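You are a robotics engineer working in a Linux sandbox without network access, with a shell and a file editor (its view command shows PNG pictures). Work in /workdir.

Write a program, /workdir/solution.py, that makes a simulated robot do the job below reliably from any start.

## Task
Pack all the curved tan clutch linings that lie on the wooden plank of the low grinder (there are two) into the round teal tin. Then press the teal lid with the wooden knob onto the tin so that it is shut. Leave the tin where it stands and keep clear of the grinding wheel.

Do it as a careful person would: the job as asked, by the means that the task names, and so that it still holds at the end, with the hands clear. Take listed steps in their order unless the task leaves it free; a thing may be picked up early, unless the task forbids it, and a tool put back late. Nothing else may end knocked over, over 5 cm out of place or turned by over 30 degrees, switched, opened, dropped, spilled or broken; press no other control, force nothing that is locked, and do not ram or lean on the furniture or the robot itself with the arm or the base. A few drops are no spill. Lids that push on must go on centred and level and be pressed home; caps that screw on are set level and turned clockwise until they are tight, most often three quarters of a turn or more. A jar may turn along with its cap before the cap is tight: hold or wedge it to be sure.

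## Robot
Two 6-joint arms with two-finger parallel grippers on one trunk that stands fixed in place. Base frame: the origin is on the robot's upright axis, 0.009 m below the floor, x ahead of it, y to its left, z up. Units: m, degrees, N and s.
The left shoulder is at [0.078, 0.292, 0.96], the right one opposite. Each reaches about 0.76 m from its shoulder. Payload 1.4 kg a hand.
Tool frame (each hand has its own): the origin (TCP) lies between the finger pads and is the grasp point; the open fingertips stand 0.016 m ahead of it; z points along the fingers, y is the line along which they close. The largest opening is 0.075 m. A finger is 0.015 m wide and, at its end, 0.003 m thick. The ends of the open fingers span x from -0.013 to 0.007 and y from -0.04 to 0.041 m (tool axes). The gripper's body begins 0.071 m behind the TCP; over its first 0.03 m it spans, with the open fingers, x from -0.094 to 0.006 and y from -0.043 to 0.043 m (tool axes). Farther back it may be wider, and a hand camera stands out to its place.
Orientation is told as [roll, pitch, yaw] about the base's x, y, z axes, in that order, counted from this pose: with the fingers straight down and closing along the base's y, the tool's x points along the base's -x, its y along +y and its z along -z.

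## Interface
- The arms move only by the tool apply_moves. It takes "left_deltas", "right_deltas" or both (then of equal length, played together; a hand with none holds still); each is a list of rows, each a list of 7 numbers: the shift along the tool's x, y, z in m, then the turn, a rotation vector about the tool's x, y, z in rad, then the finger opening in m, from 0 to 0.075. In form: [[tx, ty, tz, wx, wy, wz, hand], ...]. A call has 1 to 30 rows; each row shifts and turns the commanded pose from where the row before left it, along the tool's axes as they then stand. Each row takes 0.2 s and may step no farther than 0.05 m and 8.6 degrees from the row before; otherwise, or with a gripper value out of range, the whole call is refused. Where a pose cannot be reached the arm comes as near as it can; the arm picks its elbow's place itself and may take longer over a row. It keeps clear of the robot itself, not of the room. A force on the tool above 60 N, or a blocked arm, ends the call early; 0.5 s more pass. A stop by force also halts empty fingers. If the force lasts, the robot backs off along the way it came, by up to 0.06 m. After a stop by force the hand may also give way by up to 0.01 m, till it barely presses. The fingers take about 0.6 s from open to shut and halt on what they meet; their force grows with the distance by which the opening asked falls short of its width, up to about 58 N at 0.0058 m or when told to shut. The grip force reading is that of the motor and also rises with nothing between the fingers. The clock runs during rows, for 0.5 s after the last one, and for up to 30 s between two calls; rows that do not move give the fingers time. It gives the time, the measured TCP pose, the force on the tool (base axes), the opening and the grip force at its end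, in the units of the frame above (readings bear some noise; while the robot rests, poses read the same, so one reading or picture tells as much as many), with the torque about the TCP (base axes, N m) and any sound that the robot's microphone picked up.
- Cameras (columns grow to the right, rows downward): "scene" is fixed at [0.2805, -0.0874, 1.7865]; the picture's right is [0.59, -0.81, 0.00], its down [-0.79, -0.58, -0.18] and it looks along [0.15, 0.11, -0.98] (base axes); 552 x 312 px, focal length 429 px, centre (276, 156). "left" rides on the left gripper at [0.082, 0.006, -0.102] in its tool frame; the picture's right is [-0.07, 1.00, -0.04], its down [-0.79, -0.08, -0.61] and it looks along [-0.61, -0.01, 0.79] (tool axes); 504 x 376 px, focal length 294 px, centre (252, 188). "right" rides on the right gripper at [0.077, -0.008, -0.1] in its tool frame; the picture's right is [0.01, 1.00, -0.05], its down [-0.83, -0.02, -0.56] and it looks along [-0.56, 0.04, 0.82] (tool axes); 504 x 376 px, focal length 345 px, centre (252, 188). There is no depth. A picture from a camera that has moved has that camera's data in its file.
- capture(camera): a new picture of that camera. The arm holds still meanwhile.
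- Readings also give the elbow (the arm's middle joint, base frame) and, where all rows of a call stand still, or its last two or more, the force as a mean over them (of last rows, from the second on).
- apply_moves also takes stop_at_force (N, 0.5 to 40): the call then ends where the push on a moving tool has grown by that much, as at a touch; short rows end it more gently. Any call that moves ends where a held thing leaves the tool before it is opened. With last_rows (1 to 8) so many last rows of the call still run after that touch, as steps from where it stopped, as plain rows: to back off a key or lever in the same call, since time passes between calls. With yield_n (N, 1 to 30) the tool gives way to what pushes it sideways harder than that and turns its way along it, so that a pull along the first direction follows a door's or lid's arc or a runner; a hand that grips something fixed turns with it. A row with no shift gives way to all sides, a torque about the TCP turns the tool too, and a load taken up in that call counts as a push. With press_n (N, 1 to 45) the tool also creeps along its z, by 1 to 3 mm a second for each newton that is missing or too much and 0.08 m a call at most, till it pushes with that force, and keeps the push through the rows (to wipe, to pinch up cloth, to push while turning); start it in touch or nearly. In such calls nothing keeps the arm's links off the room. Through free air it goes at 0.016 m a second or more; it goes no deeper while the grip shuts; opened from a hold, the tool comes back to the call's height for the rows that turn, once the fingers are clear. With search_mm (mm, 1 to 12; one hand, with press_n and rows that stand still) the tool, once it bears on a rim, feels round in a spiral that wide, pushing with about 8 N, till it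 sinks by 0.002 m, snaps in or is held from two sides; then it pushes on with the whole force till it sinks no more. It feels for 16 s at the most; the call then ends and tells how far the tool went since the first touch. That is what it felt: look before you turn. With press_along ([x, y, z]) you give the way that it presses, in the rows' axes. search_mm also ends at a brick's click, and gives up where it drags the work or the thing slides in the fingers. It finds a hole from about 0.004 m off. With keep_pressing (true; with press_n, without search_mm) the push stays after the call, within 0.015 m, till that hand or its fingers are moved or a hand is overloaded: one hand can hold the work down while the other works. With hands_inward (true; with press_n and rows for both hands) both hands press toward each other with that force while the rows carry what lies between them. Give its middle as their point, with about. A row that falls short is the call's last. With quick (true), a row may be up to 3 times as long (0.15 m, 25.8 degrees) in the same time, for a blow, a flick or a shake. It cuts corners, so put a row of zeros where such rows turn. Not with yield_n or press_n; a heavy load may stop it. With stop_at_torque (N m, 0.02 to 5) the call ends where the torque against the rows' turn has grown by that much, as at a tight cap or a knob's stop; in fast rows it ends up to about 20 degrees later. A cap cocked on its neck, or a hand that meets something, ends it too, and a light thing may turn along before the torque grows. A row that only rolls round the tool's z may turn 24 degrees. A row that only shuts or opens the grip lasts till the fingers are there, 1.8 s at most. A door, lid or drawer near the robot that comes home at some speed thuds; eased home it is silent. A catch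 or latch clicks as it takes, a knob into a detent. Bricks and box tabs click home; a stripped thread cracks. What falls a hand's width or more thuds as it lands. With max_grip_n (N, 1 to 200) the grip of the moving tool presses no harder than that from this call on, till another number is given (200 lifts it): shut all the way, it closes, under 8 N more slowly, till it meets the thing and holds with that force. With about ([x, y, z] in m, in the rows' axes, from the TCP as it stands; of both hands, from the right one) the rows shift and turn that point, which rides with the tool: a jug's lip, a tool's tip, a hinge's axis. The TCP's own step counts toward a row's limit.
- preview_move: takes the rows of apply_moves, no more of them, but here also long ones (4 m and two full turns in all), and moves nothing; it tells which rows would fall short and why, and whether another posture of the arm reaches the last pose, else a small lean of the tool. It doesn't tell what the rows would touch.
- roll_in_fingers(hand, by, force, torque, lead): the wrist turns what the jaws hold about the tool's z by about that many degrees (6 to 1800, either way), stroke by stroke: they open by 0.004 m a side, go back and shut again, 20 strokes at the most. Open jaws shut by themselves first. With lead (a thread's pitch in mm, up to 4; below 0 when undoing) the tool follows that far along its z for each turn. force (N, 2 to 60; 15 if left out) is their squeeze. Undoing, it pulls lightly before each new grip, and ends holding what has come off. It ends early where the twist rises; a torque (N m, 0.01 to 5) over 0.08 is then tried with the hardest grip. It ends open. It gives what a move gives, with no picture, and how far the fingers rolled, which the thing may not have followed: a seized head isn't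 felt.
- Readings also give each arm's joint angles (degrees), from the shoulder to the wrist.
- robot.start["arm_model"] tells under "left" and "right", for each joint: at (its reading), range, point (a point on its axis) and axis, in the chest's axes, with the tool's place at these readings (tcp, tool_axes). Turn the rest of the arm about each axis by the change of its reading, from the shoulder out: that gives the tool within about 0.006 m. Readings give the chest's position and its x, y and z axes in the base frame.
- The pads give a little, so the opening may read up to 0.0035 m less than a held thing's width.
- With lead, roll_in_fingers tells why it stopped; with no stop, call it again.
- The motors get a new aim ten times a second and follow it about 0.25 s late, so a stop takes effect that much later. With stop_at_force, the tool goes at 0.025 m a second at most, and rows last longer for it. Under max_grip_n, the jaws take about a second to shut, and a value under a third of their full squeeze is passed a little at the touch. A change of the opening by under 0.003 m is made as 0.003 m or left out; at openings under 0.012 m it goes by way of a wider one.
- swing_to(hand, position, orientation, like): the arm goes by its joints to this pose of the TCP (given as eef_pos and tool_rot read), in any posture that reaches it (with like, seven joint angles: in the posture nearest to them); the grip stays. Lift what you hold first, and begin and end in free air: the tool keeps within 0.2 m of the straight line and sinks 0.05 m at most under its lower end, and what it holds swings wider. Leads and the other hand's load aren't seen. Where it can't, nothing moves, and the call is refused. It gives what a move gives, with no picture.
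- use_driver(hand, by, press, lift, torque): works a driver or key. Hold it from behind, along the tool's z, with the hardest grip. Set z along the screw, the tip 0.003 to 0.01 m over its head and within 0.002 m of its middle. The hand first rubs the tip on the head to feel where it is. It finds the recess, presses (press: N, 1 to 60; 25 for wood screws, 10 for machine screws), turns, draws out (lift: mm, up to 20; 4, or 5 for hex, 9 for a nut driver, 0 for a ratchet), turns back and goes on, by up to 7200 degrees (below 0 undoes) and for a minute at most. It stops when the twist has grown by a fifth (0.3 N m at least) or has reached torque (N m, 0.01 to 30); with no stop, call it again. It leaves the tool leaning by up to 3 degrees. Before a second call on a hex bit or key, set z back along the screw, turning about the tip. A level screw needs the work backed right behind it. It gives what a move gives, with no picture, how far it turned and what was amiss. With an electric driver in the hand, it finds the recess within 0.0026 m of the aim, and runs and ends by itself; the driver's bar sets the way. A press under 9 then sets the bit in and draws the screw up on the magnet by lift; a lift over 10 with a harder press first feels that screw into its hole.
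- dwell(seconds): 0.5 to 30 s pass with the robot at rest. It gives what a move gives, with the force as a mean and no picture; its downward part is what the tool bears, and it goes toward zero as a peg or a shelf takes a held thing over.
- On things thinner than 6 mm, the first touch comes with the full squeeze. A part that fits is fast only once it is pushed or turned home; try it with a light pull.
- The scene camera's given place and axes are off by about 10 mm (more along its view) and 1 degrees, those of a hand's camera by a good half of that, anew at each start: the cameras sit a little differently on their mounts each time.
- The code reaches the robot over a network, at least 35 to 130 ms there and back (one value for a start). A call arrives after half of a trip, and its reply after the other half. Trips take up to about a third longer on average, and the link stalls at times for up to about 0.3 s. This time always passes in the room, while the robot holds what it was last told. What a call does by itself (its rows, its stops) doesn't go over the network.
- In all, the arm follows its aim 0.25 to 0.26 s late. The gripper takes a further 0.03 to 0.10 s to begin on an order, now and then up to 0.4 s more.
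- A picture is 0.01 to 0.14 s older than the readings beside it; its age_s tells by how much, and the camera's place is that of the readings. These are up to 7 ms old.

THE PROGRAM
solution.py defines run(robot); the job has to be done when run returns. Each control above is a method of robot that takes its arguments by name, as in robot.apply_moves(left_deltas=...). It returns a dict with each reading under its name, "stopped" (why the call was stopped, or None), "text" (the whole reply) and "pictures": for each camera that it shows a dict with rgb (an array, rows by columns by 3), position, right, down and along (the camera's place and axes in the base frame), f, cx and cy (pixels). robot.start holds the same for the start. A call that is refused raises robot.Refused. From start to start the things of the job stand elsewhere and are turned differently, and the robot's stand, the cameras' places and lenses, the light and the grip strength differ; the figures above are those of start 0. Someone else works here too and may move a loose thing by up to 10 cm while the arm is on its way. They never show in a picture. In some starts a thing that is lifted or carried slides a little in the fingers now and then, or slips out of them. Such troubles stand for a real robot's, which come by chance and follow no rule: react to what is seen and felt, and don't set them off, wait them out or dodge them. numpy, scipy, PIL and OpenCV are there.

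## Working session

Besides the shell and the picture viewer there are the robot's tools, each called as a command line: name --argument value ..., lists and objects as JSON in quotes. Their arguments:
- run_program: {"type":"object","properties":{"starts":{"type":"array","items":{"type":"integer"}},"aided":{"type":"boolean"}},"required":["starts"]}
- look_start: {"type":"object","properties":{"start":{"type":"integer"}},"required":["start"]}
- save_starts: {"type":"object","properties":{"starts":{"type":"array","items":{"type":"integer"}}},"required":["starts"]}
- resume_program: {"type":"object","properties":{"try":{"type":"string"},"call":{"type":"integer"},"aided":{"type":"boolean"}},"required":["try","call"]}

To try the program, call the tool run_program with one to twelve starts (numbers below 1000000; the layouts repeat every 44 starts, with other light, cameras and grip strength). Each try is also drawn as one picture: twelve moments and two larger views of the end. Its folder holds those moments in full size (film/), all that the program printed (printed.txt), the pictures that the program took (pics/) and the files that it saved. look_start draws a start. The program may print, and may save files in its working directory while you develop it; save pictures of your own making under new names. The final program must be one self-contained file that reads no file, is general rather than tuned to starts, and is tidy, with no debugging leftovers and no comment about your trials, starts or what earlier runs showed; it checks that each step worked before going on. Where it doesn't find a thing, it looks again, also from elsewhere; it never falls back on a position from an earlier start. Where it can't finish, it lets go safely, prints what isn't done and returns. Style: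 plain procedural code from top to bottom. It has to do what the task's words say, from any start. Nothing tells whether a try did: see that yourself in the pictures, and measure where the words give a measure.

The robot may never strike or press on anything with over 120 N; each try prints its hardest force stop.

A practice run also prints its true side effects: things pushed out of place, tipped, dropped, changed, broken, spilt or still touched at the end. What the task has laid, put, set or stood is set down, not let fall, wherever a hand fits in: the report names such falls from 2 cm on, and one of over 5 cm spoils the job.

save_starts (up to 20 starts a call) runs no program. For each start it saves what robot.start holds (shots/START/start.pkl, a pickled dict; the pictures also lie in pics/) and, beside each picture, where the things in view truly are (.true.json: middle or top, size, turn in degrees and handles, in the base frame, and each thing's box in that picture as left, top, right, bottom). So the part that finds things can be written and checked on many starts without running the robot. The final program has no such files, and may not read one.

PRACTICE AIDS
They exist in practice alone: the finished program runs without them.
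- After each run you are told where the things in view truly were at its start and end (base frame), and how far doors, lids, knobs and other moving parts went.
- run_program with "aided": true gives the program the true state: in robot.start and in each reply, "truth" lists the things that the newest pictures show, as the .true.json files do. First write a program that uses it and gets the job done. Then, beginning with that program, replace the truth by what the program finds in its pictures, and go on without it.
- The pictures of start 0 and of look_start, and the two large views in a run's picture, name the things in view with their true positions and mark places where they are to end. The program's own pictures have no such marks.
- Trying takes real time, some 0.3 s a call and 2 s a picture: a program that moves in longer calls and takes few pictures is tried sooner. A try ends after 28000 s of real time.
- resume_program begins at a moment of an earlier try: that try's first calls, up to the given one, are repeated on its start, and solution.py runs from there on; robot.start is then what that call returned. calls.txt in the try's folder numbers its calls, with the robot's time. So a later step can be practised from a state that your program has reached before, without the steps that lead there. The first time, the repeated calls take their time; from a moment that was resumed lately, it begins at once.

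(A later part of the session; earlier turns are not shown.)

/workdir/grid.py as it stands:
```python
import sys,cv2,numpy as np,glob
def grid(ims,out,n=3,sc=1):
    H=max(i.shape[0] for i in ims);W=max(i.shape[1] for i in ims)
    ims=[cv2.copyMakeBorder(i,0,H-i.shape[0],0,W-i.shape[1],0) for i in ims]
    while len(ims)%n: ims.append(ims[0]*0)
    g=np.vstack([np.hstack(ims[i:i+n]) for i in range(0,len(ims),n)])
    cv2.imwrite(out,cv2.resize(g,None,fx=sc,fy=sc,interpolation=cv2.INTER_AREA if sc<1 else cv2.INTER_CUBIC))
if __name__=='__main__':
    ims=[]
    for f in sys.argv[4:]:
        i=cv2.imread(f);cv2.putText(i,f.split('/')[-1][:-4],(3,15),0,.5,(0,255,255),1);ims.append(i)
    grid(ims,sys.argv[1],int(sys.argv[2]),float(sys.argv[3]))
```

```bash
cd /workdir; cat > sh.sh <<'E'
#!/bin/bash
# short log
grep -v "glide\|route\|refined\|  then\|] push" runs/$1/dbg.txt | awk '!(/fit/ && $0==p){print} {p=$0}' | sed "s/hand shift//; s/'//g; s/  */ /g; s/grinder/gr/g" | cut -c1-170
E
chmod +x sh.sh; ./sh.sh 017_start21 | sed -n '/hold /,$p' | head -150
```

```text
[79 t=183] hold left [-0.5983 0.9048 0. 0.0059 -0.002 ] 0.16
[83 t=198] look left [lid] [-2. -1.1 0.1] lid:0.89/38/0.21
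[86 t=200] look left [lid, tin] [-1.6 -0.5 0.6] tin:0.86/21/0.38 lid:0.85/62/0.21
[91 t=205] knob width 0.0198
[95 t=214] look left [gr, lid] [ 1.7 -0.9 -0.1] gr:0.86/21/0.30 lid:0.89/57/0.21
[96 t=214] look right [lid, tin] [2. 0.8 1.6] tin:0.63/64/0.20 lid:0.70/38/0.24
[96 t=214] fit [-0.3 -1.4 19.3] tilt [-0.8 0.2]
[101 t=218] look left [gr, lid, tin] [-0.5 -1.4 -0.2] gr:0.87/23/0.17 tin:0.57/30/0.60 lid:0.93/62/0.22
[102 t=218] look right [lid, tin] [-0.1 0. 0.2] tin:0.65/59/0.21 lid:0.78/52/0.34
[102 t=218] fit [ 0.4 -1.8 5. ] tilt [-0.2 0.3]
[104 t=220] look left [gr, lid, tin] [0.7 0.2 0.2] gr:0.95/21/0.16 tin:0.43/28/0.61 lid:0.88/62/0.26
[105 t=220] look right [lid, tin] [-0.2 -0.1 0. ] tin:0.64/51/0.27 lid:0.64/51/0.39
[105 t=220] fit [ 6.7 -1.8 1.5] tilt [-1.4 0.8]
[107 t=222] look left [gr, lid, tin] [1.5 1.1 0.1] gr:0.95/21/0.20 tin:0.74/27/0.57 lid:0.87/61/0.22
[108 t=222] look right [lid, tin] [-0.2 -0. 0.1] tin:0.69/55/0.38 lid:0.75/51/0.39
[108 t=222] fit [ 7.2 -0.4 2.5] tilt [-2.5 1.3]
[110 t=224] look left [gr, lid, tin] [0.5 0.3 0.4] gr:0.82/22/0.17 tin:0.54/28/0.80 lid:0.94/61/0.22
[111 t=224] look right [lid, tin] [-0.1 0. 0.1] tin:0.66/55/0.22 lid:0.65/51/0.41
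[111 t=224] fit [ 7.1 -0.6 3.2] tilt [-3.2 1.4]
[113 t=226] look left [gr, lid, tin] [ 0.4 -0.2 0. ] gr:0.91/22/0.18 tin:0.59/28/0.59 lid:0.89/62/0.23
[114 t=226] look right [lid, tin] [-0.1 -0. 0.1] tin:0.63/57/0.22 lid:0.67/51/0.44
[114 t=226] fit [ 7.4 -1.1 3.5] tilt [-4.1 1.8]
[116 t=228] look left [gr, lid, tin] [ 0.4 0.2 -0.3] gr:0.82/20/0.15 tin:0.66/28/0.44 lid:0.92/58/0.23
[117 t=228] look right [lid, tin] [-0.1 0. 0.1] tin:0.66/57/0.35 lid:0.72/50/0.44
[117 t=228] fit [ 7.3 -1.4 3.8] tilt [-4.4 2. ]
[121 t=232] look left [gr, lid, tin] [-1.3 -2. 0.2] gr:0.70/22/0.38 tin:0.50/29/0.60 lid:0.90/60/0.25
[122 t=232] look right [lid, tin] [-0. 0. 0.1] tin:0.62/56/0.22 lid:0.72/52/0.40
[122 t=232] fit [-1.8 -3.6 5.4] tilt [-0.1 0.4]
[127 t=236] look left [gr, lid, tin] [1.1 1.4 0.1] gr:0.81/21/0.48 tin:0.59/27/0.78 lid:0.82/58/0.29
[128 t=236] look right [lid, tin] [-0.1 -0. 0. ] tin:0.58/60/0.20 lid:0.76/52/0.40
[128 t=236] fit [2.3 1.5 3. ] tilt [-0.5 -0.2]
[132 t=239] look left [gr, lid, tin] [1. 1. 0.2] gr:0.82/22/0.61 tin:0.45/28/0.80 lid:0.81/60/0.24
[133 t=239] look right [lid, tin] [-0.1 -0. 0.1] tin:0.66/60/0.39 lid:0.70/52/0.39
[133 t=239] fit [1.6 0.9 4. ] tilt [-0.3 0.2]
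[135 t=241] look left [gr, lid, tin] [ 0.2 0.3 -0.1] gr:0.90/20/0.04 tin:0.54/28/0.51 lid:0.82/59/0.32
[136 t=241] look right [lid, tin] [-0. 0.1 0. ] tin:0.51/49/0.37 lid:0.58/48/0.41
[136 t=241] fit [ 5.5 -2. 1.2] tilt [-1. 0.7]
[138 t=243] look left [gr, lid, tin] [0.3 0.2 0.1] gr:0.90/21/0.20 tin:0.64/28/0.70 lid:0.88/60/0.35
[139 t=243] look right [lid, tin] [-0. 0. 0.] tin:0.58/49/0.30 lid:0.59/50/0.41
[139 t=243] fit [ 5.4 -2.2 1.5] tilt [-1.4 1. ]
[141 t=245] look left [gr, lid, tin] [0.3 0.1 0.2] gr:0.86/21/0.15 tin:0.46/28/0.68 lid:0.87/59/0.25
[142 t=245] look right [lid, tin] [-0.1 -0. 0. ] tin:0.64/53/0.39 lid:0.67/53/0.60
[142 t=245] fit [ 5.3 -1.5 2.2] tilt [-2. 1.4]
[144 t=247] look left [gr, lid, tin] [0.3 0.1 0. ] gr:0.95/21/0.23 tin:0.52/27/0.79 lid:0.70/60/0.41
[145 t=247] look right [lid, tin] [-0. -0. -0.] tin:0.62/54/0.42 lid:0.63/51/0.60
[145 t=247] fit [ 4.8 -0.9 2.3] tilt [-2.3 1.1]
[147 t=249] look left [gr, lid, tin] [0.3 0. 0.1] gr:0.89/19/0.34 tin:0.46/28/0.84 lid:0.71/56/0.45
[148 t=249] look right [lid, tin] [-0. -0. 0.] tin:0.66/51/0.40 lid:0.65/49/0.55
[148 t=249] fit [ 4.5 -1.3 2.3] tilt [-2.2 1.2]
[153 t=254] look left [gr, lid] [-2.2 -1.2 -1.4] gr:0.75/20/0.22 tin:0.28/30/0.83 lid:0.81/56/0.43
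[154 t=254] look right [lid, tin] [0. 0. 0.] tin:0.65/61/0.24 lid:0.63/52/0.37
[154 t=254] fit [ 0.8 -0.9 5.2] tilt [-0.2 0.2]
[156 t=256] look left [gr, lid, tin] [ 0.4 0.3 -0. ] gr:0.95/21/0.21 tin:0.34/29/0.97 lid:0.76/56/0.41
[157 t=256] look right [lid, tin] [-0. 0. 0.] tin:0.61/49/0.21 lid:0.67/49/0.54
[157 t=256] fit [ 5.9 -2.1 1.2] tilt [-1.2 0.8]
[159 t=258] look left [gr, lid, tin] [ 0.2 0.3 -0.2] gr:0.95/19/0.22 tin:0.44/27/0.91 lid:0.56/57/0.42
[160 t=258] look right [lid, tin] [-0. -0. -0.] tin:0.53/51/0.39 lid:0.70/49/0.60
[160 t=258] fit [ 5.1 -1.4 1.5] tilt [-1.4 1. ]
[162 t=260] look left [gr, lid, tin] [ 0.4 -0.1 0.2] gr:0.88/16/0.21 tin:0.60/26/0.69 lid:0.66/56/0.39
[163 t=260] look right [lid, tin] [-0. -0. -0.] tin:0.46/51/0.56 lid:0.61/49/0.60
[163 t=260] fit [ 5. -1.1 1.5] tilt [-1.4 0.7]
[165 t=262] look left [lid, tin] [ 0.2 0.3 -0.3] tin:0.73/22/0.43 lid:0.61/51/0.40
[166 t=262] look right [lid, tin] [-0. -0.1 0. ] tin:0.55/52/0.61 lid:0.55/48/0.39
[166 t=262] fit [ 4.9 -0.5 1.7] tilt [-1.5 1.3]
[168 t=264] look left [lid, tin] [0.4 0.1 0.2] tin:0.54/23/0.50 lid:0.54/50/0.38
[169 t=264] look right [lid, tin] [-0.1 -0. -0. ] tin:0.57/51/0.21 lid:0.65/49/0.58
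[169 t=264] fit [ 4.8 -0.1 1.5] tilt [-1.4 0.8]
[171 t=265] look left [lid] [ 0. -0. 0.] tin:0.21/24/1.14 lid:0.63/52/0.44
[172 t=265] second search found tin
[172 t=265] look right [lid, tin] [-0. 0. 0.] tin:-0.09/57/1.83 lid:0.75/51/0.28 tin:0.61/61/0.30
[172 t=265] fit [2.7 3.1 2.6] tilt [-0. 0.]
[176 t=268] look left [lid] [ 0. -0. 0.] tin:0.27/26/0.66 lid:0.74/56/0.35
[177 t=268] look right [lid, tin] [-0. -0. -0.] tin:0.37/55/0.90 lid:0.72/48/0.23
[177 t=268] fit [2.2 1.4 2.3] tilt [ 0.4 -0.6]
[182 t=272] look left [lid, tin] [0.9 0.1 0.9] tin:0.39/27/0.95 lid:0.72/57/0.24
[183 t=272] second search found tin
[183 t=272] look right [lid, tin] [-0. 0.1 0. ] tin:0.05/51/1.43 lid:0.67/49/0.60 tin:0.63/52/0.31
[183 t=272] fit [4.4 0.6 2.8] tilt [ 0.5 -0.7]
[189 t=282] STOPPED None ["left hand out of reach, approached as far as the arm can: row 1 (row 1: the arm cant take that pose from this posture; short by 0.0 m and 4.0 d
[195 t=292] look right [lid, tin] [0.9 1.2 0.6] tin:0.66/62/0.22 lid:0.36/36/0.38
[195 t=292] fit [125.1 47. -43. ] tilt [ 4. -6.8]
[195 t=292] hold left [-0.6295 1.1738 0.0002 0.0056 -0.0008] 0.15
[198 t=303] look left [lid] [-1.5 -4.2 2.6] lid:0.93/56/0.30
[200 t=306] look left [lid] [-1.5 -2.5 -0.6] lid:0.48/22/0.56
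[202 t=308] knob width 0.0202
[206 t=318] look left [lid, tin] [ 1. -0.1 -0.6] tin:0.66/29/0.32 lid:0.86/36/0.39
[207 t=318] look right [lid, tin] [0.5 0.1 0.2] tin:0.55/52/0.18 lid:0.68/52/0.26
[207 t=318] fit [-9.3 3.3 2.9] tilt [ 1.7 -1. ]
[210 t=320] look left [lid, tin] [-1.9 0.2 -2.2] tin:0.75/24/0.36 lid:0.71/39/0.25
[211 t=320] look right [lid] [-0.2 0.2 -0.2] tin:0.03/43/1.64 lid:0.62/48/0.21 tin:0.47/45/0.18
[211 t=320] fit [-2.7 -0.9 1.2] tilt [0.2 0. ]
[216 t=324] look left [lid, tin] [-0.4 0. -0.5] tin:0.78/25/0.35 lid:0.82/39/0.21
[217 t=324] second search found tin
[217 t=324] look right [lid, tin] [-0. 0.1 -0.1] tin:0.32/46/0.80 lid:0.68/49/0.40 tin:0.51/46/0.14
[217 t=324] fit [-3.9 3.4 1.3] tilt [ 0.2 -0.3]
[222 t=328] look left [lid, tin] [-0. -0.2 -0.1] tin:0.76/29/0.23 lid:0.81/39/0.30
[223 t=328] look right [lid, tin] [ 0.1 -0.1 0. ] tin:0.53/44/0.18 lid:0.66/48/0.37
[223 t=328] fit [-2. -1. 1.7] tilt [ 0.4 -0.1]
[225 t=330] look left [] [0. 0. 0.] lid:-0.04/38/2.68 lid:0.04/34/1.54
[226 t=330] look right [lid, tin] [-0. 0. -0.] tin:0.58/42/0.18 lid:0.64/49/0.45
[226 t=330] fit [ 1. -0.5 -0.9] tilt [-1.2 -0.2]
[228 t=332] look left [lid] [-0.7 0.4 -1. ] lid:0.38/36/0.69
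[229 t=332] look right [tin] [-0. -0. -0.] tin:0.50/43/0.17 lid:0.18/46/0.98 lid:0.19/45/0.90
[229 t=332] fit [ 2.1 -1.6 0.9] tilt [-8.7 7.8]
[234 t=338] look left [lid, tin] [ 0.7 -0.5 0.9] tin:0.48/29/0.75 lid:0.51/60/0.36
[235 t=338] second search found tin
[235 t=338] look right [tin] [-0. -0. 0.] tin:0.06/47/1.28 lid:0.05/48/1.63 lid:0.06/48/1.77 tin:0.55/55/0.25
[235 t=338] fit [ 4.9 -4.5 8.4] tilt [-0.3 1.2]
[239 t=341] look left [lid] [ 0. -0. 0.] tin:0.31/29/0.72 lid:0.52/61/0.28
[240 t=341] second search found tin
[240 t=341] look right [tin] [-0. -0. 0.] lid:0.07/50/1.57 lid:0.07/50/1.44 tin:0.59/44/0.20
[240 t=341] fit [ 4.8 -3.9 3.1] tilt [ 0.3 -0.1]
[244 t=344] look left [lid, tin] [ 0.1 -0.5 0.3] tin:0.38/29/0.39 lid:0.52/61/0.35
[245 t=344] second search found tin
[245 t=344] look right [tin] [-0. -0. 0.] lid:-0.02/48/1.65 tin:0.52/44/0.18
[245 t=344] fit [ 6.5 -5.6 2.6] tilt [-0.2 -0. ]
[247 t=346] look left [lid, tin] [ 0.1 -0.5 0.3] tin:0.38/29/0.87 lid:0.53/61/0.24
[248 t=346] second search found tin
[248 t=346] look right [tin] [-0. 0. 0.] tin:0.56/40/0.20
[248 t=346] fit [ 4.8 -4.5 2.8] tilt [0.2 0.1]
[250 t=348] look left [lid, tin] [-0.1 -0.9 0.4] tin:0.41/29/0.90 lid:0.52/61/0.24
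[251 t=348] second search found tin
[251 t=348] look right [tin] [-0. 0. 0.] tin:0.64/40/0.40
[251 t=348] fit [ 5.1 -5.2 3.1] tilt [0.4 0.1]
[256 t=352] look left [lid, tin] [0.8 0.1 0.5] tin:0.34/28/0.85 lid:0.49/61/0.29
[257 t=352] second search found tin
[257 t=352] look right [tin] [0. 0. 0.] tin:0.60/40/0.41
[257 t=352] fit [ 5.2 -5. 2.9] tilt [-0.2 -0.1]
[261 t=356] look left [lid, tin] [ 1.2 -2.1 2.8] tin:0.45/30/0.68 lid:0.54/62/0.42
[262 t=356] second search found tin
[262 t=356] look right [tin] [-0. -0. 0.] tin:0.03/44/1.54 tin:0.52/42/0.50
[262 t=356] fit [ 5.6 -6.9 5.9] tilt [-0.2 0.2]
[267 t=360] look left [lid] [ 0. -0. 0.] tin:0.10/30/1.35 lid:0.57/61/0.26
[268 t=360] second search found tin
[268 t=360] look right [tin] [-0. 0. -0.] tin:0.02/44/1.71 lid:0.09/49/1.26 lid:0.10/49/1.16 tin:0.55/41/0.51
[268 t=360] fit [ 5. -6.3 4.7] tilt [-0.6 0.3]
[273 t=364] look left [lid] [ 0. -0. 0.] lid:0.57/61/0.24
[274 t=364] look right [] [0. 0. 0.] lid:0.11/50/1.04 lid:0.10/50/1.20 tin:0.27/46/0.60
[275 t=367] HEARD thud
[276 t=367] look left [lid] [ 0. -0. 0.] lid:0.47/48/0.36
[277 t=367] look right [lid] [ 2.1 -1.6 1.1] lid:0.59/57/0.55
[279 t=371] look left [lid] [-0. -0. -0.] lid:0.45/48/0.44
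[280 t=371] look right [lid] [0.6 0.2 0.6] lid:0.59/58/0.41
[282 t=374] look left [lid] [-0. 0. -0.] lid:0.60/47/0.41
[283 t=374] look right [gr, lid] [-1.2 0.5 -0.7] gr:0.44/24/0.40 lid:0.67/56/0.30
[285 t=377] look left [] [0. 0. 0.] lid:0.31/54/0.66 lid:0.17/53/1.33
[286 t=377] look right [lid] [-0.1 0.2 -0. ] lid:0.66/56/0.16
[288 t=380] look left [lid] [-0. -0. -0.] lid:0.33/48/0.58
[289 t=380] look right [lid] [ 0. -0.3 0.3] lid:0.48/55/0.63
[291 t=383] look left [] [0. 0. 0.] lid:0.33/52/0.81 lid:0.29/53/0.75
```

View /workdir/runs/017_start21/film.png

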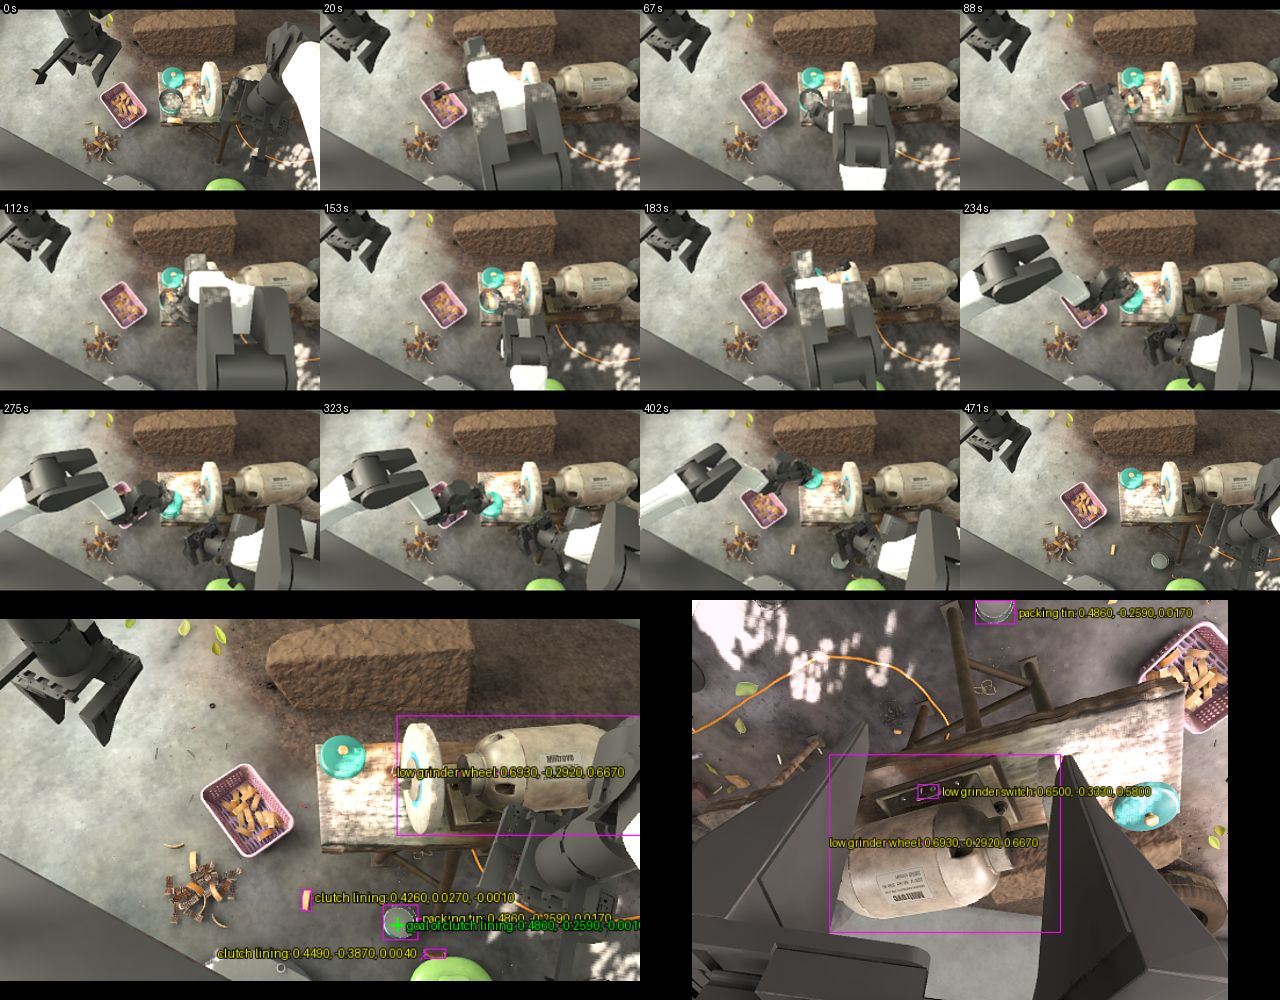

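```bash
cd /workdir; python3 grid.py view/a.jpg 4 1 runs/017_start21/v{079,101,102,104,105,116,117,207,229,240,268,274}_*.jpg; ./sh.sh 017_start21 | sed -n '1,/hold /p' | grep -v look
```

```text
[14 t=23] lining [-0.1289 -0.0662 2.9381] 0.52
[14 t=23] lining [-0.0465 0.0054 1.4763] 0.38
[17 t=36] lining [-0.1288 -0.0664 -0.2129] 0.58
[17 t=36] lining [-0.0461 0.0052 1.4911] 0.35
[20 t=48] second search found tin
[20 t=48] lining [-0.129 -0.0673 2.9452] 0.62
[20 t=48] lining [-0.0464 0.0044 1.4911] 0.43
[20 t=48] pinch [-0.129 -0.0673 2.9452] right 0.046 [-0.4646 0.6256 -0.1369 -0.0066 0.0019] 0.98
[26 t=65] peek
[27 t=68] width 0.0186
[28 t=68] peek
[28 t=68] lay [ 0.6124 0.5168 -0.0556 0.0062 0.0017 0.0158] 0.45
[33 t=78] peek
[37 t=88] FILL 0.33
[41 t=97] lining [-0.0472 0.0044 1.455 ] 0.68
[41 t=97] pinch [-0.0472 0.0044 1.455 ] right 0.032 [-0.096 1.259 -0.1819 -0.0044 0.001 ] 0.66
[42 t=106] STOPPED None [right hand out of reach, approached as far as the arm can: row 17 (row 17: joint 4 at its end (1 is at the shoulder); short by 0.005 m and 2.0 de
[47 t=114] lining [-0.0461 0.0044 1.4678] 0.60
[47 t=114] pinch [-0.0461 0.0044 1.4678] right 0.032 [-0.1293 1.2685 -0.1842 -0.0053 0.0009] 0.63
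[48 t=125] STOPPED None [right hand out of reach, approached as far as the arm can: row 22 (row 22: joint 4 at its end (1 is at the shoulder); short by 0.011 m and 4.0 de
[53 t=136] lining [-0.0466 0.0047 1.477 ] 0.65
[53 t=136] pinch [-0.0466 0.0047 1.477 ] right 0.032 [-0.1196 1.2529 -0.187 -0.005 0.0011] 0.63
[62 t=153] peek
[63 t=155] width 0.0192
[64 t=155] peek
[64 t=155] lay [ 0.6598 0.8288 -0.0425 0.0085 0.0035 0.0297] -0.33
[75 t=173] peek
[79 t=183] FILL 0.24
[79 t=183] fit [108.7 39.4 -50. ] tilt [0. 0.]
[79 t=183] hold left [-0.5983 0.9048 0. 0.0059 -0.002 ] 0.16
```

View /workdir/view/a.jpg

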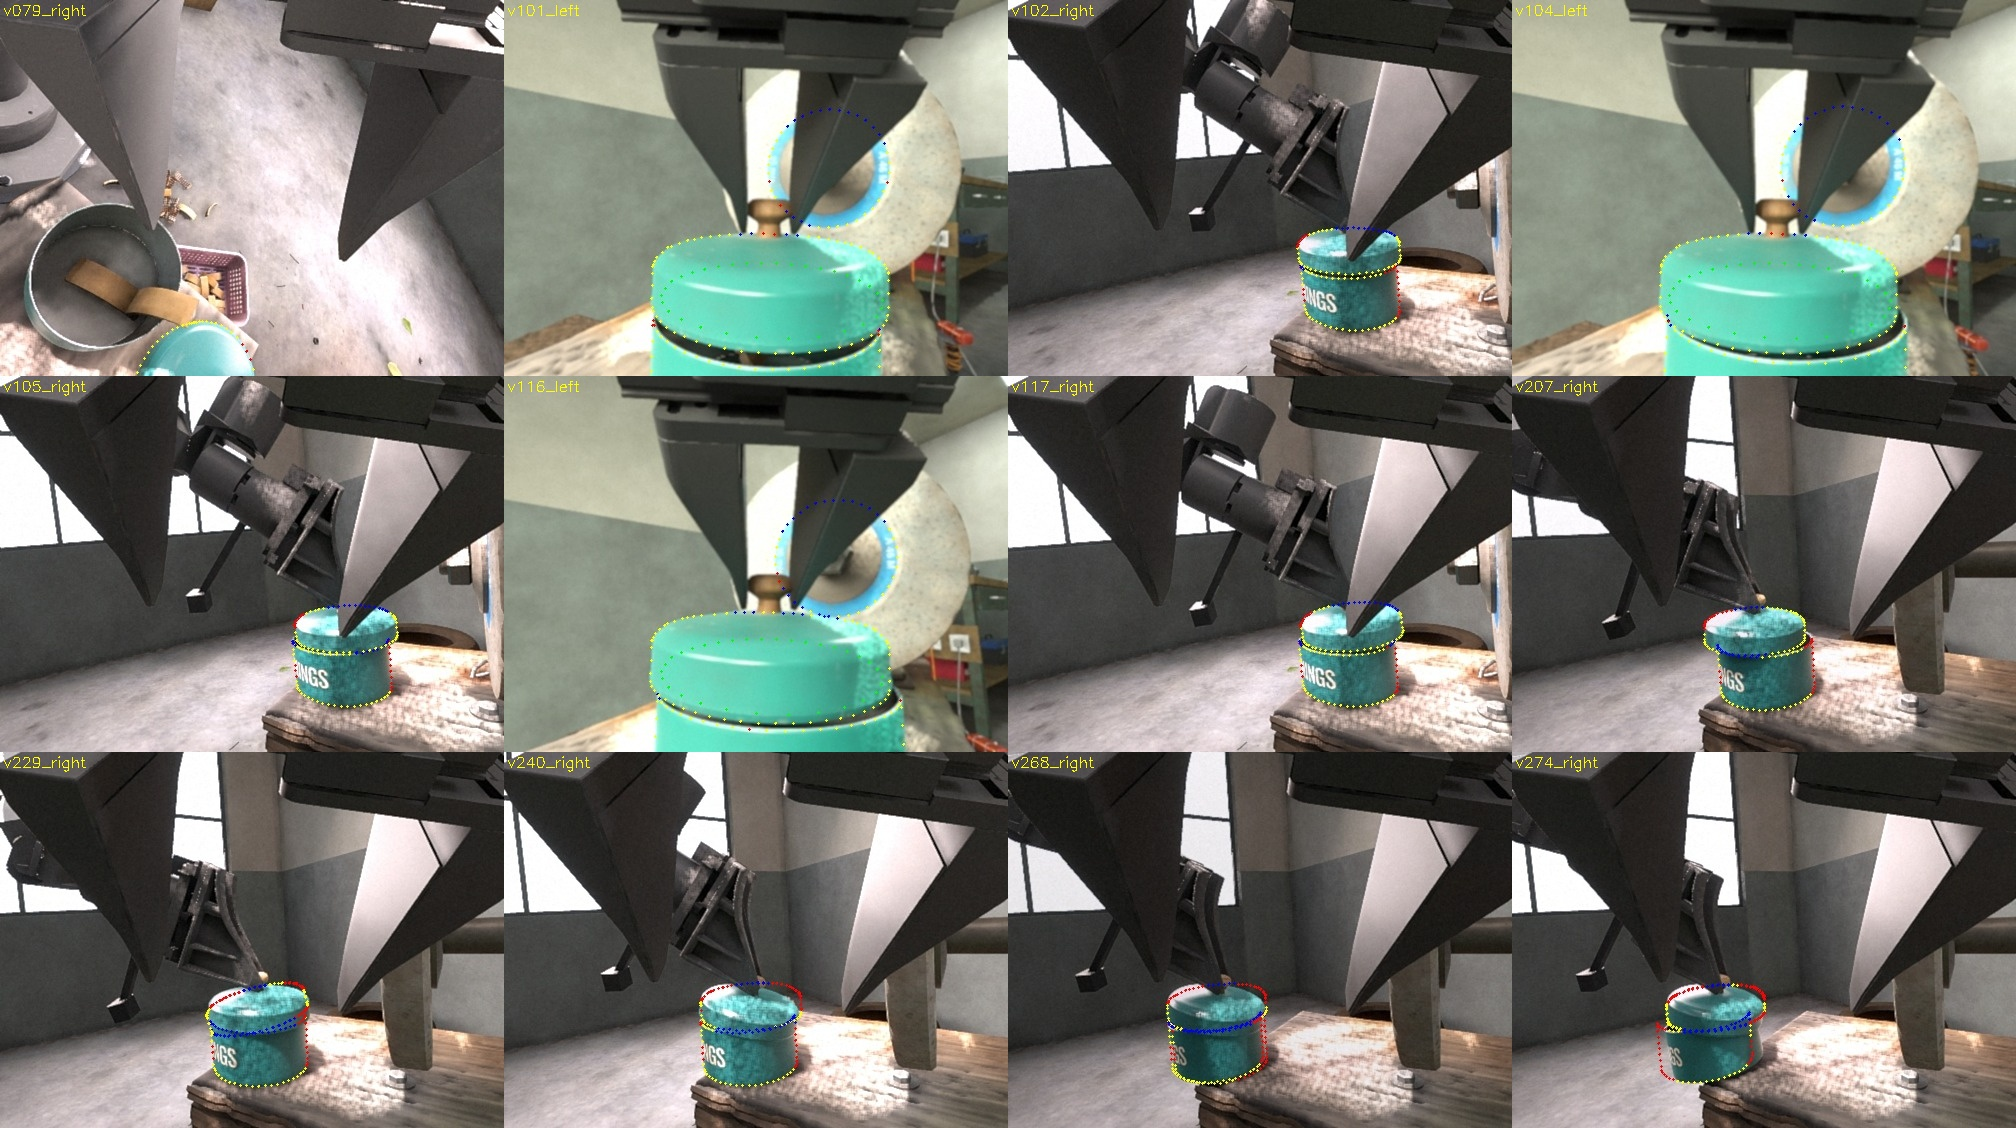

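```bash
cd /workdir; python3 grid.py view/a.jpg 3 1.3 runs/017_start21/v{062,064,067,068,069,075,079,086,096}_*.jpg 2>&1 | tail -1; ls runs/017_start21/v0[6-9]*; grep "^\[6[4-9]\|^\[7" runs/017_start21/dbg.txt | cut -c1-150
```

```text
AttributeError: 'NoneType' object has no attribute 'shape'
runs/017_start21/v062_right.jpg
runs/017_start21/v064_right.jpg
runs/017_start21/v066_right.jpg
runs/017_start21/v075_right.jpg
runs/017_start21/v079_right.jpg
runs/017_start21/v083_left.jpg
runs/017_start21/v086_left.jpg
runs/017_start21/v095_left.jpg
runs/017_start21/v096_right.jpg
[7 t=8] look left ['grinder', 'lid', 'tin'] hand shift [ 2.3  6.1 -8.3] lid:0.87/66/0.20 tin:0.53/38/0.41 grinder:0.90/40/0.14
[7 t=8] route 1 1 enough 2.0 got 6.0 ends 6.0 8.8
[64 t=155] peek
[64 t=155] look right [] hand shift [0. 0. 0.]
[64 t=155] lay [ 0.6598  0.8288 -0.0425  0.0085  0.0035  0.0297] -0.33
[64 t=155] route 8 2 enough 2.0 got 2.1 ends 0.8 1.8
[66 t=163] look right ['lid'] hand shift [-0.6  0.5 -0.2] lid:0.91/22/0.23
[66 t=163]   glide [ 0.3 -1.6  4.9] 1.1
[67 t=164]   glide [-3.6 -0.5  1.4] 0.5
[68 t=165]   glide [-4.1 -2.5 -0.8] 0.3
[69 t=166]   glide [-3.3 -3.2 -0.9] 0.3
[70 t=167]   glide [ -3.7  -3.3 -52.7] 0.4
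[71 t=169]   glide [-22.7 -13.5 -22.1] 5.2
[72 t=170]   glide [-23.2 -12.7 -20.9] 5.5
[73 t=172]   glide [-22.7 -12.8 -20.5] 5.4
[75 t=173] peek
[75 t=173] look right [] hand shift [0. 0. 0.]
[76 t=175]   glide [ 5.8  4.3 57.6] 2.0
[77 t=177]   glide [5.3 4.3 5.1] 2.6
[77 t=177] route 1 1 enough 2.0 got 2.6 ends 2.6 6.1
[79 t=183] look right ['lid'] hand shift [ 2.2 -0.7  1.2] lid:0.85/30/0.16
[79 t=183] FILL 0.24
[79 t=183]   fit [108.7  39.4 -50. ] tilt [0. 0.]
[79 t=183] hold left [-0.5983  0.9048  0.      0.0059 -0.002 ] 0.16
[79 t=183] route 1 1 enough 2.0 got 4.5 ends 6.1 9.8
```

```bash
cd /workdir; python3 grid.py view/a.jpg 3 1.3 runs/017_start21/v{062,064,066,075,079,096}_*.jpg; for s in 7 25 9 40 3; do echo == $s; ./sh.sh 017_start$s | grep -v "look\|peek\|] lining"; done | cut -c1-150
```

```text
== 7
[12 t=21] second search found gr
[14 t=25] pinch [-0.1461 -0.0751 2.7548] right 0.046 [ 0.0296 0.5725 -0.094 -0.0008 0.0005] 1.25
[21 t=43] width 0.0189
[22 t=43] lay [ 0.6213 0.5259 -0.0299 0.0035 0.0046 0.0136] 0.58
[32 t=63] FILL 0.19
[36 t=73] pinch [-0.0681 -0.0522 1.6056] right 0.046 [-0.0251 0.8278 -0.1195 -0.0011 0.0007] 1.20
[44 t=89] width 0.0192
[45 t=89] lay [ 0.2277 0.735 -0.0062 0.0059 0.0015 0.0215] 0.17
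[54 t=111] FILL 0.28
[54 t=111] fit [112.9 33. -50. ] tilt [0. 0.]
[54 t=111] hold left [-0.6216 0.9392 -0.0003 0.0059 0.0004] 0.15
[61 t=130] knob width 0.0205
[66 t=140] fit [ 1.1 0. 17.3] tilt [-0.7 -0.2]
[70 t=142] fit [-0.2 0.2 2.6] tilt [-0.1 0.3]
[73 t=144] fit [ 4.2 -1.8 0.6] tilt [-0.9 0.4]
[76 t=146] fit [ 4.5 -2.4 1.1] tilt [-1.6 0.9]
[79 t=148] fit [ 5.2 -2.9 2.1] tilt [-2.6 1.8]
[82 t=150] fit [ 5.1 -3.5 2.9] tilt [-3.2 2.2]
[85 t=152] fit [ 4.9 -5. 3.9] tilt [-4.1 2.9]
[91 t=157] fit [-4.1 -0.9 3.4] tilt [ 0.7 -0.2]
[97 t=161] fit [-1.4 -1.2 1.9] tilt [ 0.1 -0.3]
[100 t=163] fit [ 2.9 -5. 0.4] tilt [-0.6 0.7]
[103 t=165] fit [ 2.9 -4.9 1.1] tilt [-1.4 1.1]
[106 t=167] fit [ 2.5 -4.8 2. ] tilt [-2.1 1.9]
[109 t=170] fit [ 2.5 -5. 2.8] tilt [-2.7 2.6]
[112 t=172] fit [ 2.3 -4.8 3.8] tilt [-3.6 3.2]
[118 t=176] fit [-3. 2. 2.9] tilt [ 0.7 -0.7]
[124 t=180] fit [-1.3 1.6 0.3] tilt [ 0.2 -0.2]
[127 t=183] fit [-0.4 0.7 -8.8] tilt [-0. -0.2]
[128 t=186] press 5 moved [-2.4 1. -5.2] F [-1.7, 1.2, 5.2]
[129 t=188] HEARD snap
[129 t=188] press 10 moved [-4.1 1.8 -8.7] F [-3.5, 1.9, 9.6]
[136 t=200] fit [ -0.1 0.8 -13.5] tilt [-0.7 -0.6]
[137 t=204] end real 318 s
== 25
[12 t=20] second search found gr
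[14 t=23] pinch [-0.1289 -0.073 2.696 ] right 0.046 [-0.0575 0.5895 -0.0719 -0.0011 0.0003] 1.26
[22 t=41] width 0.0188
[23 t=41] lay [ 0.6416 0.5066 -0.043 0.0036 0.0005 0.0144] 0.58
[33 t=59] FILL 0.19
[37 t=64] pinch [-0.0327 0.0598 2.0728] right 0.032 [-0.7162 0.5275 -0.2753 0.0165 0.0007] -0.84
[37 t=64] PUSH right -1 -0.5 [-0.8569 0.5916 -0.5813 -0.02 -0.0178] -0.63
[51 t=111] second search found lid
[53 t=114] second search found lid
[53 t=114] second search found tin
[53 t=114] pinch [-0.0283 0.0605 2.0747] right 0.032 [-0.7837 0.7795 -0.2501 0.0149 0.0001] -0.96
[62 t=154] width 0.0
[68 t=171] pinch [-0.0296 0.0498 2.0773] right 0.032 [-1.0958 0.819 -0.2532 0.0144 0.0028] -1.28
[68 t=171] PUSH right 1 1.3 [-0.466 0.4408 -0.5009 0.02 -0.0238] -0.72
[84 t=227] pinch [-0.0614 0.021 2.1824] right 0.032 [-0.1715 0.1368 -0.204 0.009 0.0002] -0.62
[84 t=227] PUSH right -1 1.3 [-0.6583 0.54 -0.5584 -0.02 0.0213] -0.45
[98 t=274] second search found tin
[100 t=278] pinch [-0.0579 0.0312 2.2152] right 0.032 [-0.2039 0.1461 -0.2803 0.0091 0.0016] -0.06
[100 t=278] PUSH right 1 1.3 [-0.809 0.5827 -0.1623 0.02 -0.021 ] 0.19
[116 t=327] pinch [-0.081 -0.0152 2.7306] right 0.032 [-0.4392 0.6227 -0.2365 0.0028 0.003 ] 0.30
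[116 t=327] PUSH right 1 1.3 [-0.9865 0.8594 -0.1859 0.02 -0.0263] 0.61
[133 t=373] pinch [-0.0862 -0.0708 2.7588] right 0.046 [-0.1779 0.3067 -0.0825 0.0002 -0.0001] 1.27
[142 t=393] width 0.0188
[143 t=393] lay [ 1.1055 0.3034 -0.0842 0.0003 -0.0026 0.0177] 0.40
[152 t=410] FILL 0.30
[152 t=410] fit [126.8 7.9 -50. ] tilt [0. 0.]
[152 t=410] hold right [ 0.5967 0.8866 -0.0001 0.0059 -0.0065] 0.44
[157 t=421] knob width 0.0198
[162 t=432] fit [-3.6 -4.4 11.9] tilt [1.1 0.5]
[168 t=436] fit [-1.7 -2. 2.1] tilt [-0.1 0.2]
[172 t=438] fit [-0.7 -0.9 2.4] tilt [ 0. -0.1]
[175 t=440] fit [-0.8 -1.7 -4.5] tilt [-0. -0.]
[178 t=442] fit [-0.1 -1. -9.7] tilt [0.1 0.7]
[179 t=445] press 5 moved [-2.1 -1. -4.5] F [1.6, 1.1, 4.3]
[180 t=447] HEARD snap
[180 t=447] press 10 moved [-3. -1.4 -6.6] F [2.9, 0.2, 6.3]
[187 t=460] fit [ 0.1 -2.6 -14.2] tilt [-0. 1.2]
[188 t=466] end real 678 s
== 9
[15 t=28] pinch [-0.1238 -0.069 2.7833] right 0.046 [-0.2994 0.6842 -0.1118 0.0003 0.0001] 1.18
[23 t=49] width 0.0194
[24 t=49] lay [ 0.6843 0.7506 -0.0198 0.0041 0.0032 0.0214] -0.15
[33 t=71] FILL 0.22
[38 t=87] pinch [-0.0464 -0.0242 2.5965] right 0.046 [-1.1792 1.1802 -0.1623 0.0101 0.0019] -0.50
[38 t=87] PUSH right 1 0.9 [-0.7351 0.7998 -0.5248 0.02 -0.0241] 0.26
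[52 t=146] pinch [-0.0611 -0.0592 2.6292] left 0.046 [-2.8199 0.7725 0.2261 0.0004 0.0019] 0.73
[61 t=168] width 0.0187
[62 t=168] lay [-0.5095 0.7315 0.0293 0.0054 -0.0022 0.0205] 0.24
[72 t=188] FILL 0.29
[72 t=188] fit [107.3 47. -50. ] tilt [0. 0.]
[72 t=188] hold left [-0.4375 0.9271 0.0002 0.0058 -0.0018] 0.30
[78 t=201] knob width 0.0202
[83 t=212] fit [ 0.5 3.6 14.4] tilt [ 0.1 -0.1]
[88 t=216] fit [ 0.3 -0.6 3.1] tilt [-0.5 0.5]
[91 t=218] fit [-0.2 -0.9 -3.6] tilt [-2.3 1.5]
[94 t=220] second search found lid
[94 t=220] fit [-0.8 -0.3 -8.6] tilt [-2.5 1.6]
[95 t=224] press 5 moved [-3.4 0.6 -5.6] F [0.4, -2.2, 3.9]
[96 t=226] HEARD snap
[96 t=226] press 10 moved [-5.5 1.1 -9.6] F [1.5, -2.0, 7.3]
[103 t=239] fit [ -1.1 -0. -12.8] tilt [-0.1 -0.4]
[104 t=243] end real 339 s
== 40
[14 t=26] pinch [-0.1137 -0.0727 2.8067] right 0.046 [-0.1423 0.4933 -0.0828 -0.001 0.0001] 1.26
[23 t=47] width 0.019
[24 t=47] lay [ 0.6892 0.5128 -0.0222 0.004 0.0036 0.0128] 0.63
[35 t=69] FILL 0.22
[39 t=80] pinch [-0.0504 -0.02 0.831 ] left 0.046 [ 0.2127 1.407 0.0607 -0.0061 0.0002] 0.94
[48 t=103] width 0.0191
[49 t=103] lay [-0.4793 0.8438 0.0573 0.0066 0.0008 0.0322] -0.50
[58 t=125] FILL 0.34
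[58 t=125] fit [110.3 40.3 -50.1] tilt [0. 0.]
[58 t=125] hold left [-0.5499 0.5434 0.0002 0.0064 -0.0006] 0.80
[64 t=138] knob width 0.0204
[69 t=148] fit [-0.7 6.8 18.3] tilt [-0.3 -1.7]
[75 t=152] fit [ 1.8 -2.3 5.4] tilt [-0.1 0.3]
[78 t=153] fit [-1.1 0.1 3.7] tilt [0.1 0.2]
[81 t=155] fit [-1.2 2. -7.1] tilt [-0. 0.7]
[82 t=158] press 5 moved [-2.7 1.4 -6.6] F [-0.1, -0.4, 3.7]
[83 t=161] HEARD snap
[83 t=161] press 10 moved [-3.9 1.4 -9. ] F [0.7, -0.2, 7.0]
[90 t=172] fit [ -0.1 2.6 -14.1] tilt [0.3 0.6]
[91 t=178] end real 264 s
== 3
[12 t=17] second search found tin
[20 t=36] pinch [-0.1199 -0.0692 3.1576] right 0.046 [-2.8317 0.7469 0.1387 -0.0027 0.0019] 1.10
[27 t=56] width 0.0188
[28 t=56] lay [ 0.113 0.6284 0.0045 0.0041 -0.0011 0.0162] 0.47
[37 t=78] FILL 0.23
[41 t=86] pinch [-0.0356 -0.0369 0.2952] right 0.046 [ 0.4319 1.2917 0.1322 -0.0109 0.0003] 0.75
[48 t=102] width 0.0188
[49 t=102] lay [-0.2283 0.8566 0.032 0.0086 0. 0.03 ] -0.36
[57 t=123] FILL 0.43
[57 t=123] fit [110.9 38.2 -49.9] tilt [0. 0.]
[57 t=123] hold left [-0.574 0.7636 -0.0001 0.006 -0.0001] 0.54
[64 t=140] knob width 0.0205
[69 t=149] fit [-4.2 -0.4 17.6] tilt [ 0.1 -0.3]
[75 t=153] fit [-5.7 1.9 1.2] tilt [0.4 0. ]
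[79 t=155] fit [-1.7 0.1 3.4] tilt [-0.1 0.1]
[82 t=157] fit [-0.3 0.6 -5.1] tilt [-0.4 -0.1]
[83 t=160] press 5 moved [-4.1 3.2 -7.6] F [0.1, -0.8, 4.0]
[84 t=162] HEARD snap
[84 t=162] press 10 moved [ -5.6 3.1 -10. ] F [0.8, -0.7, 7.8]
[91 t=174] fit [ 0.2 1.3 -13.9] tilt [-0.2 -1.1]
[92 t=179] end real 251 s
```

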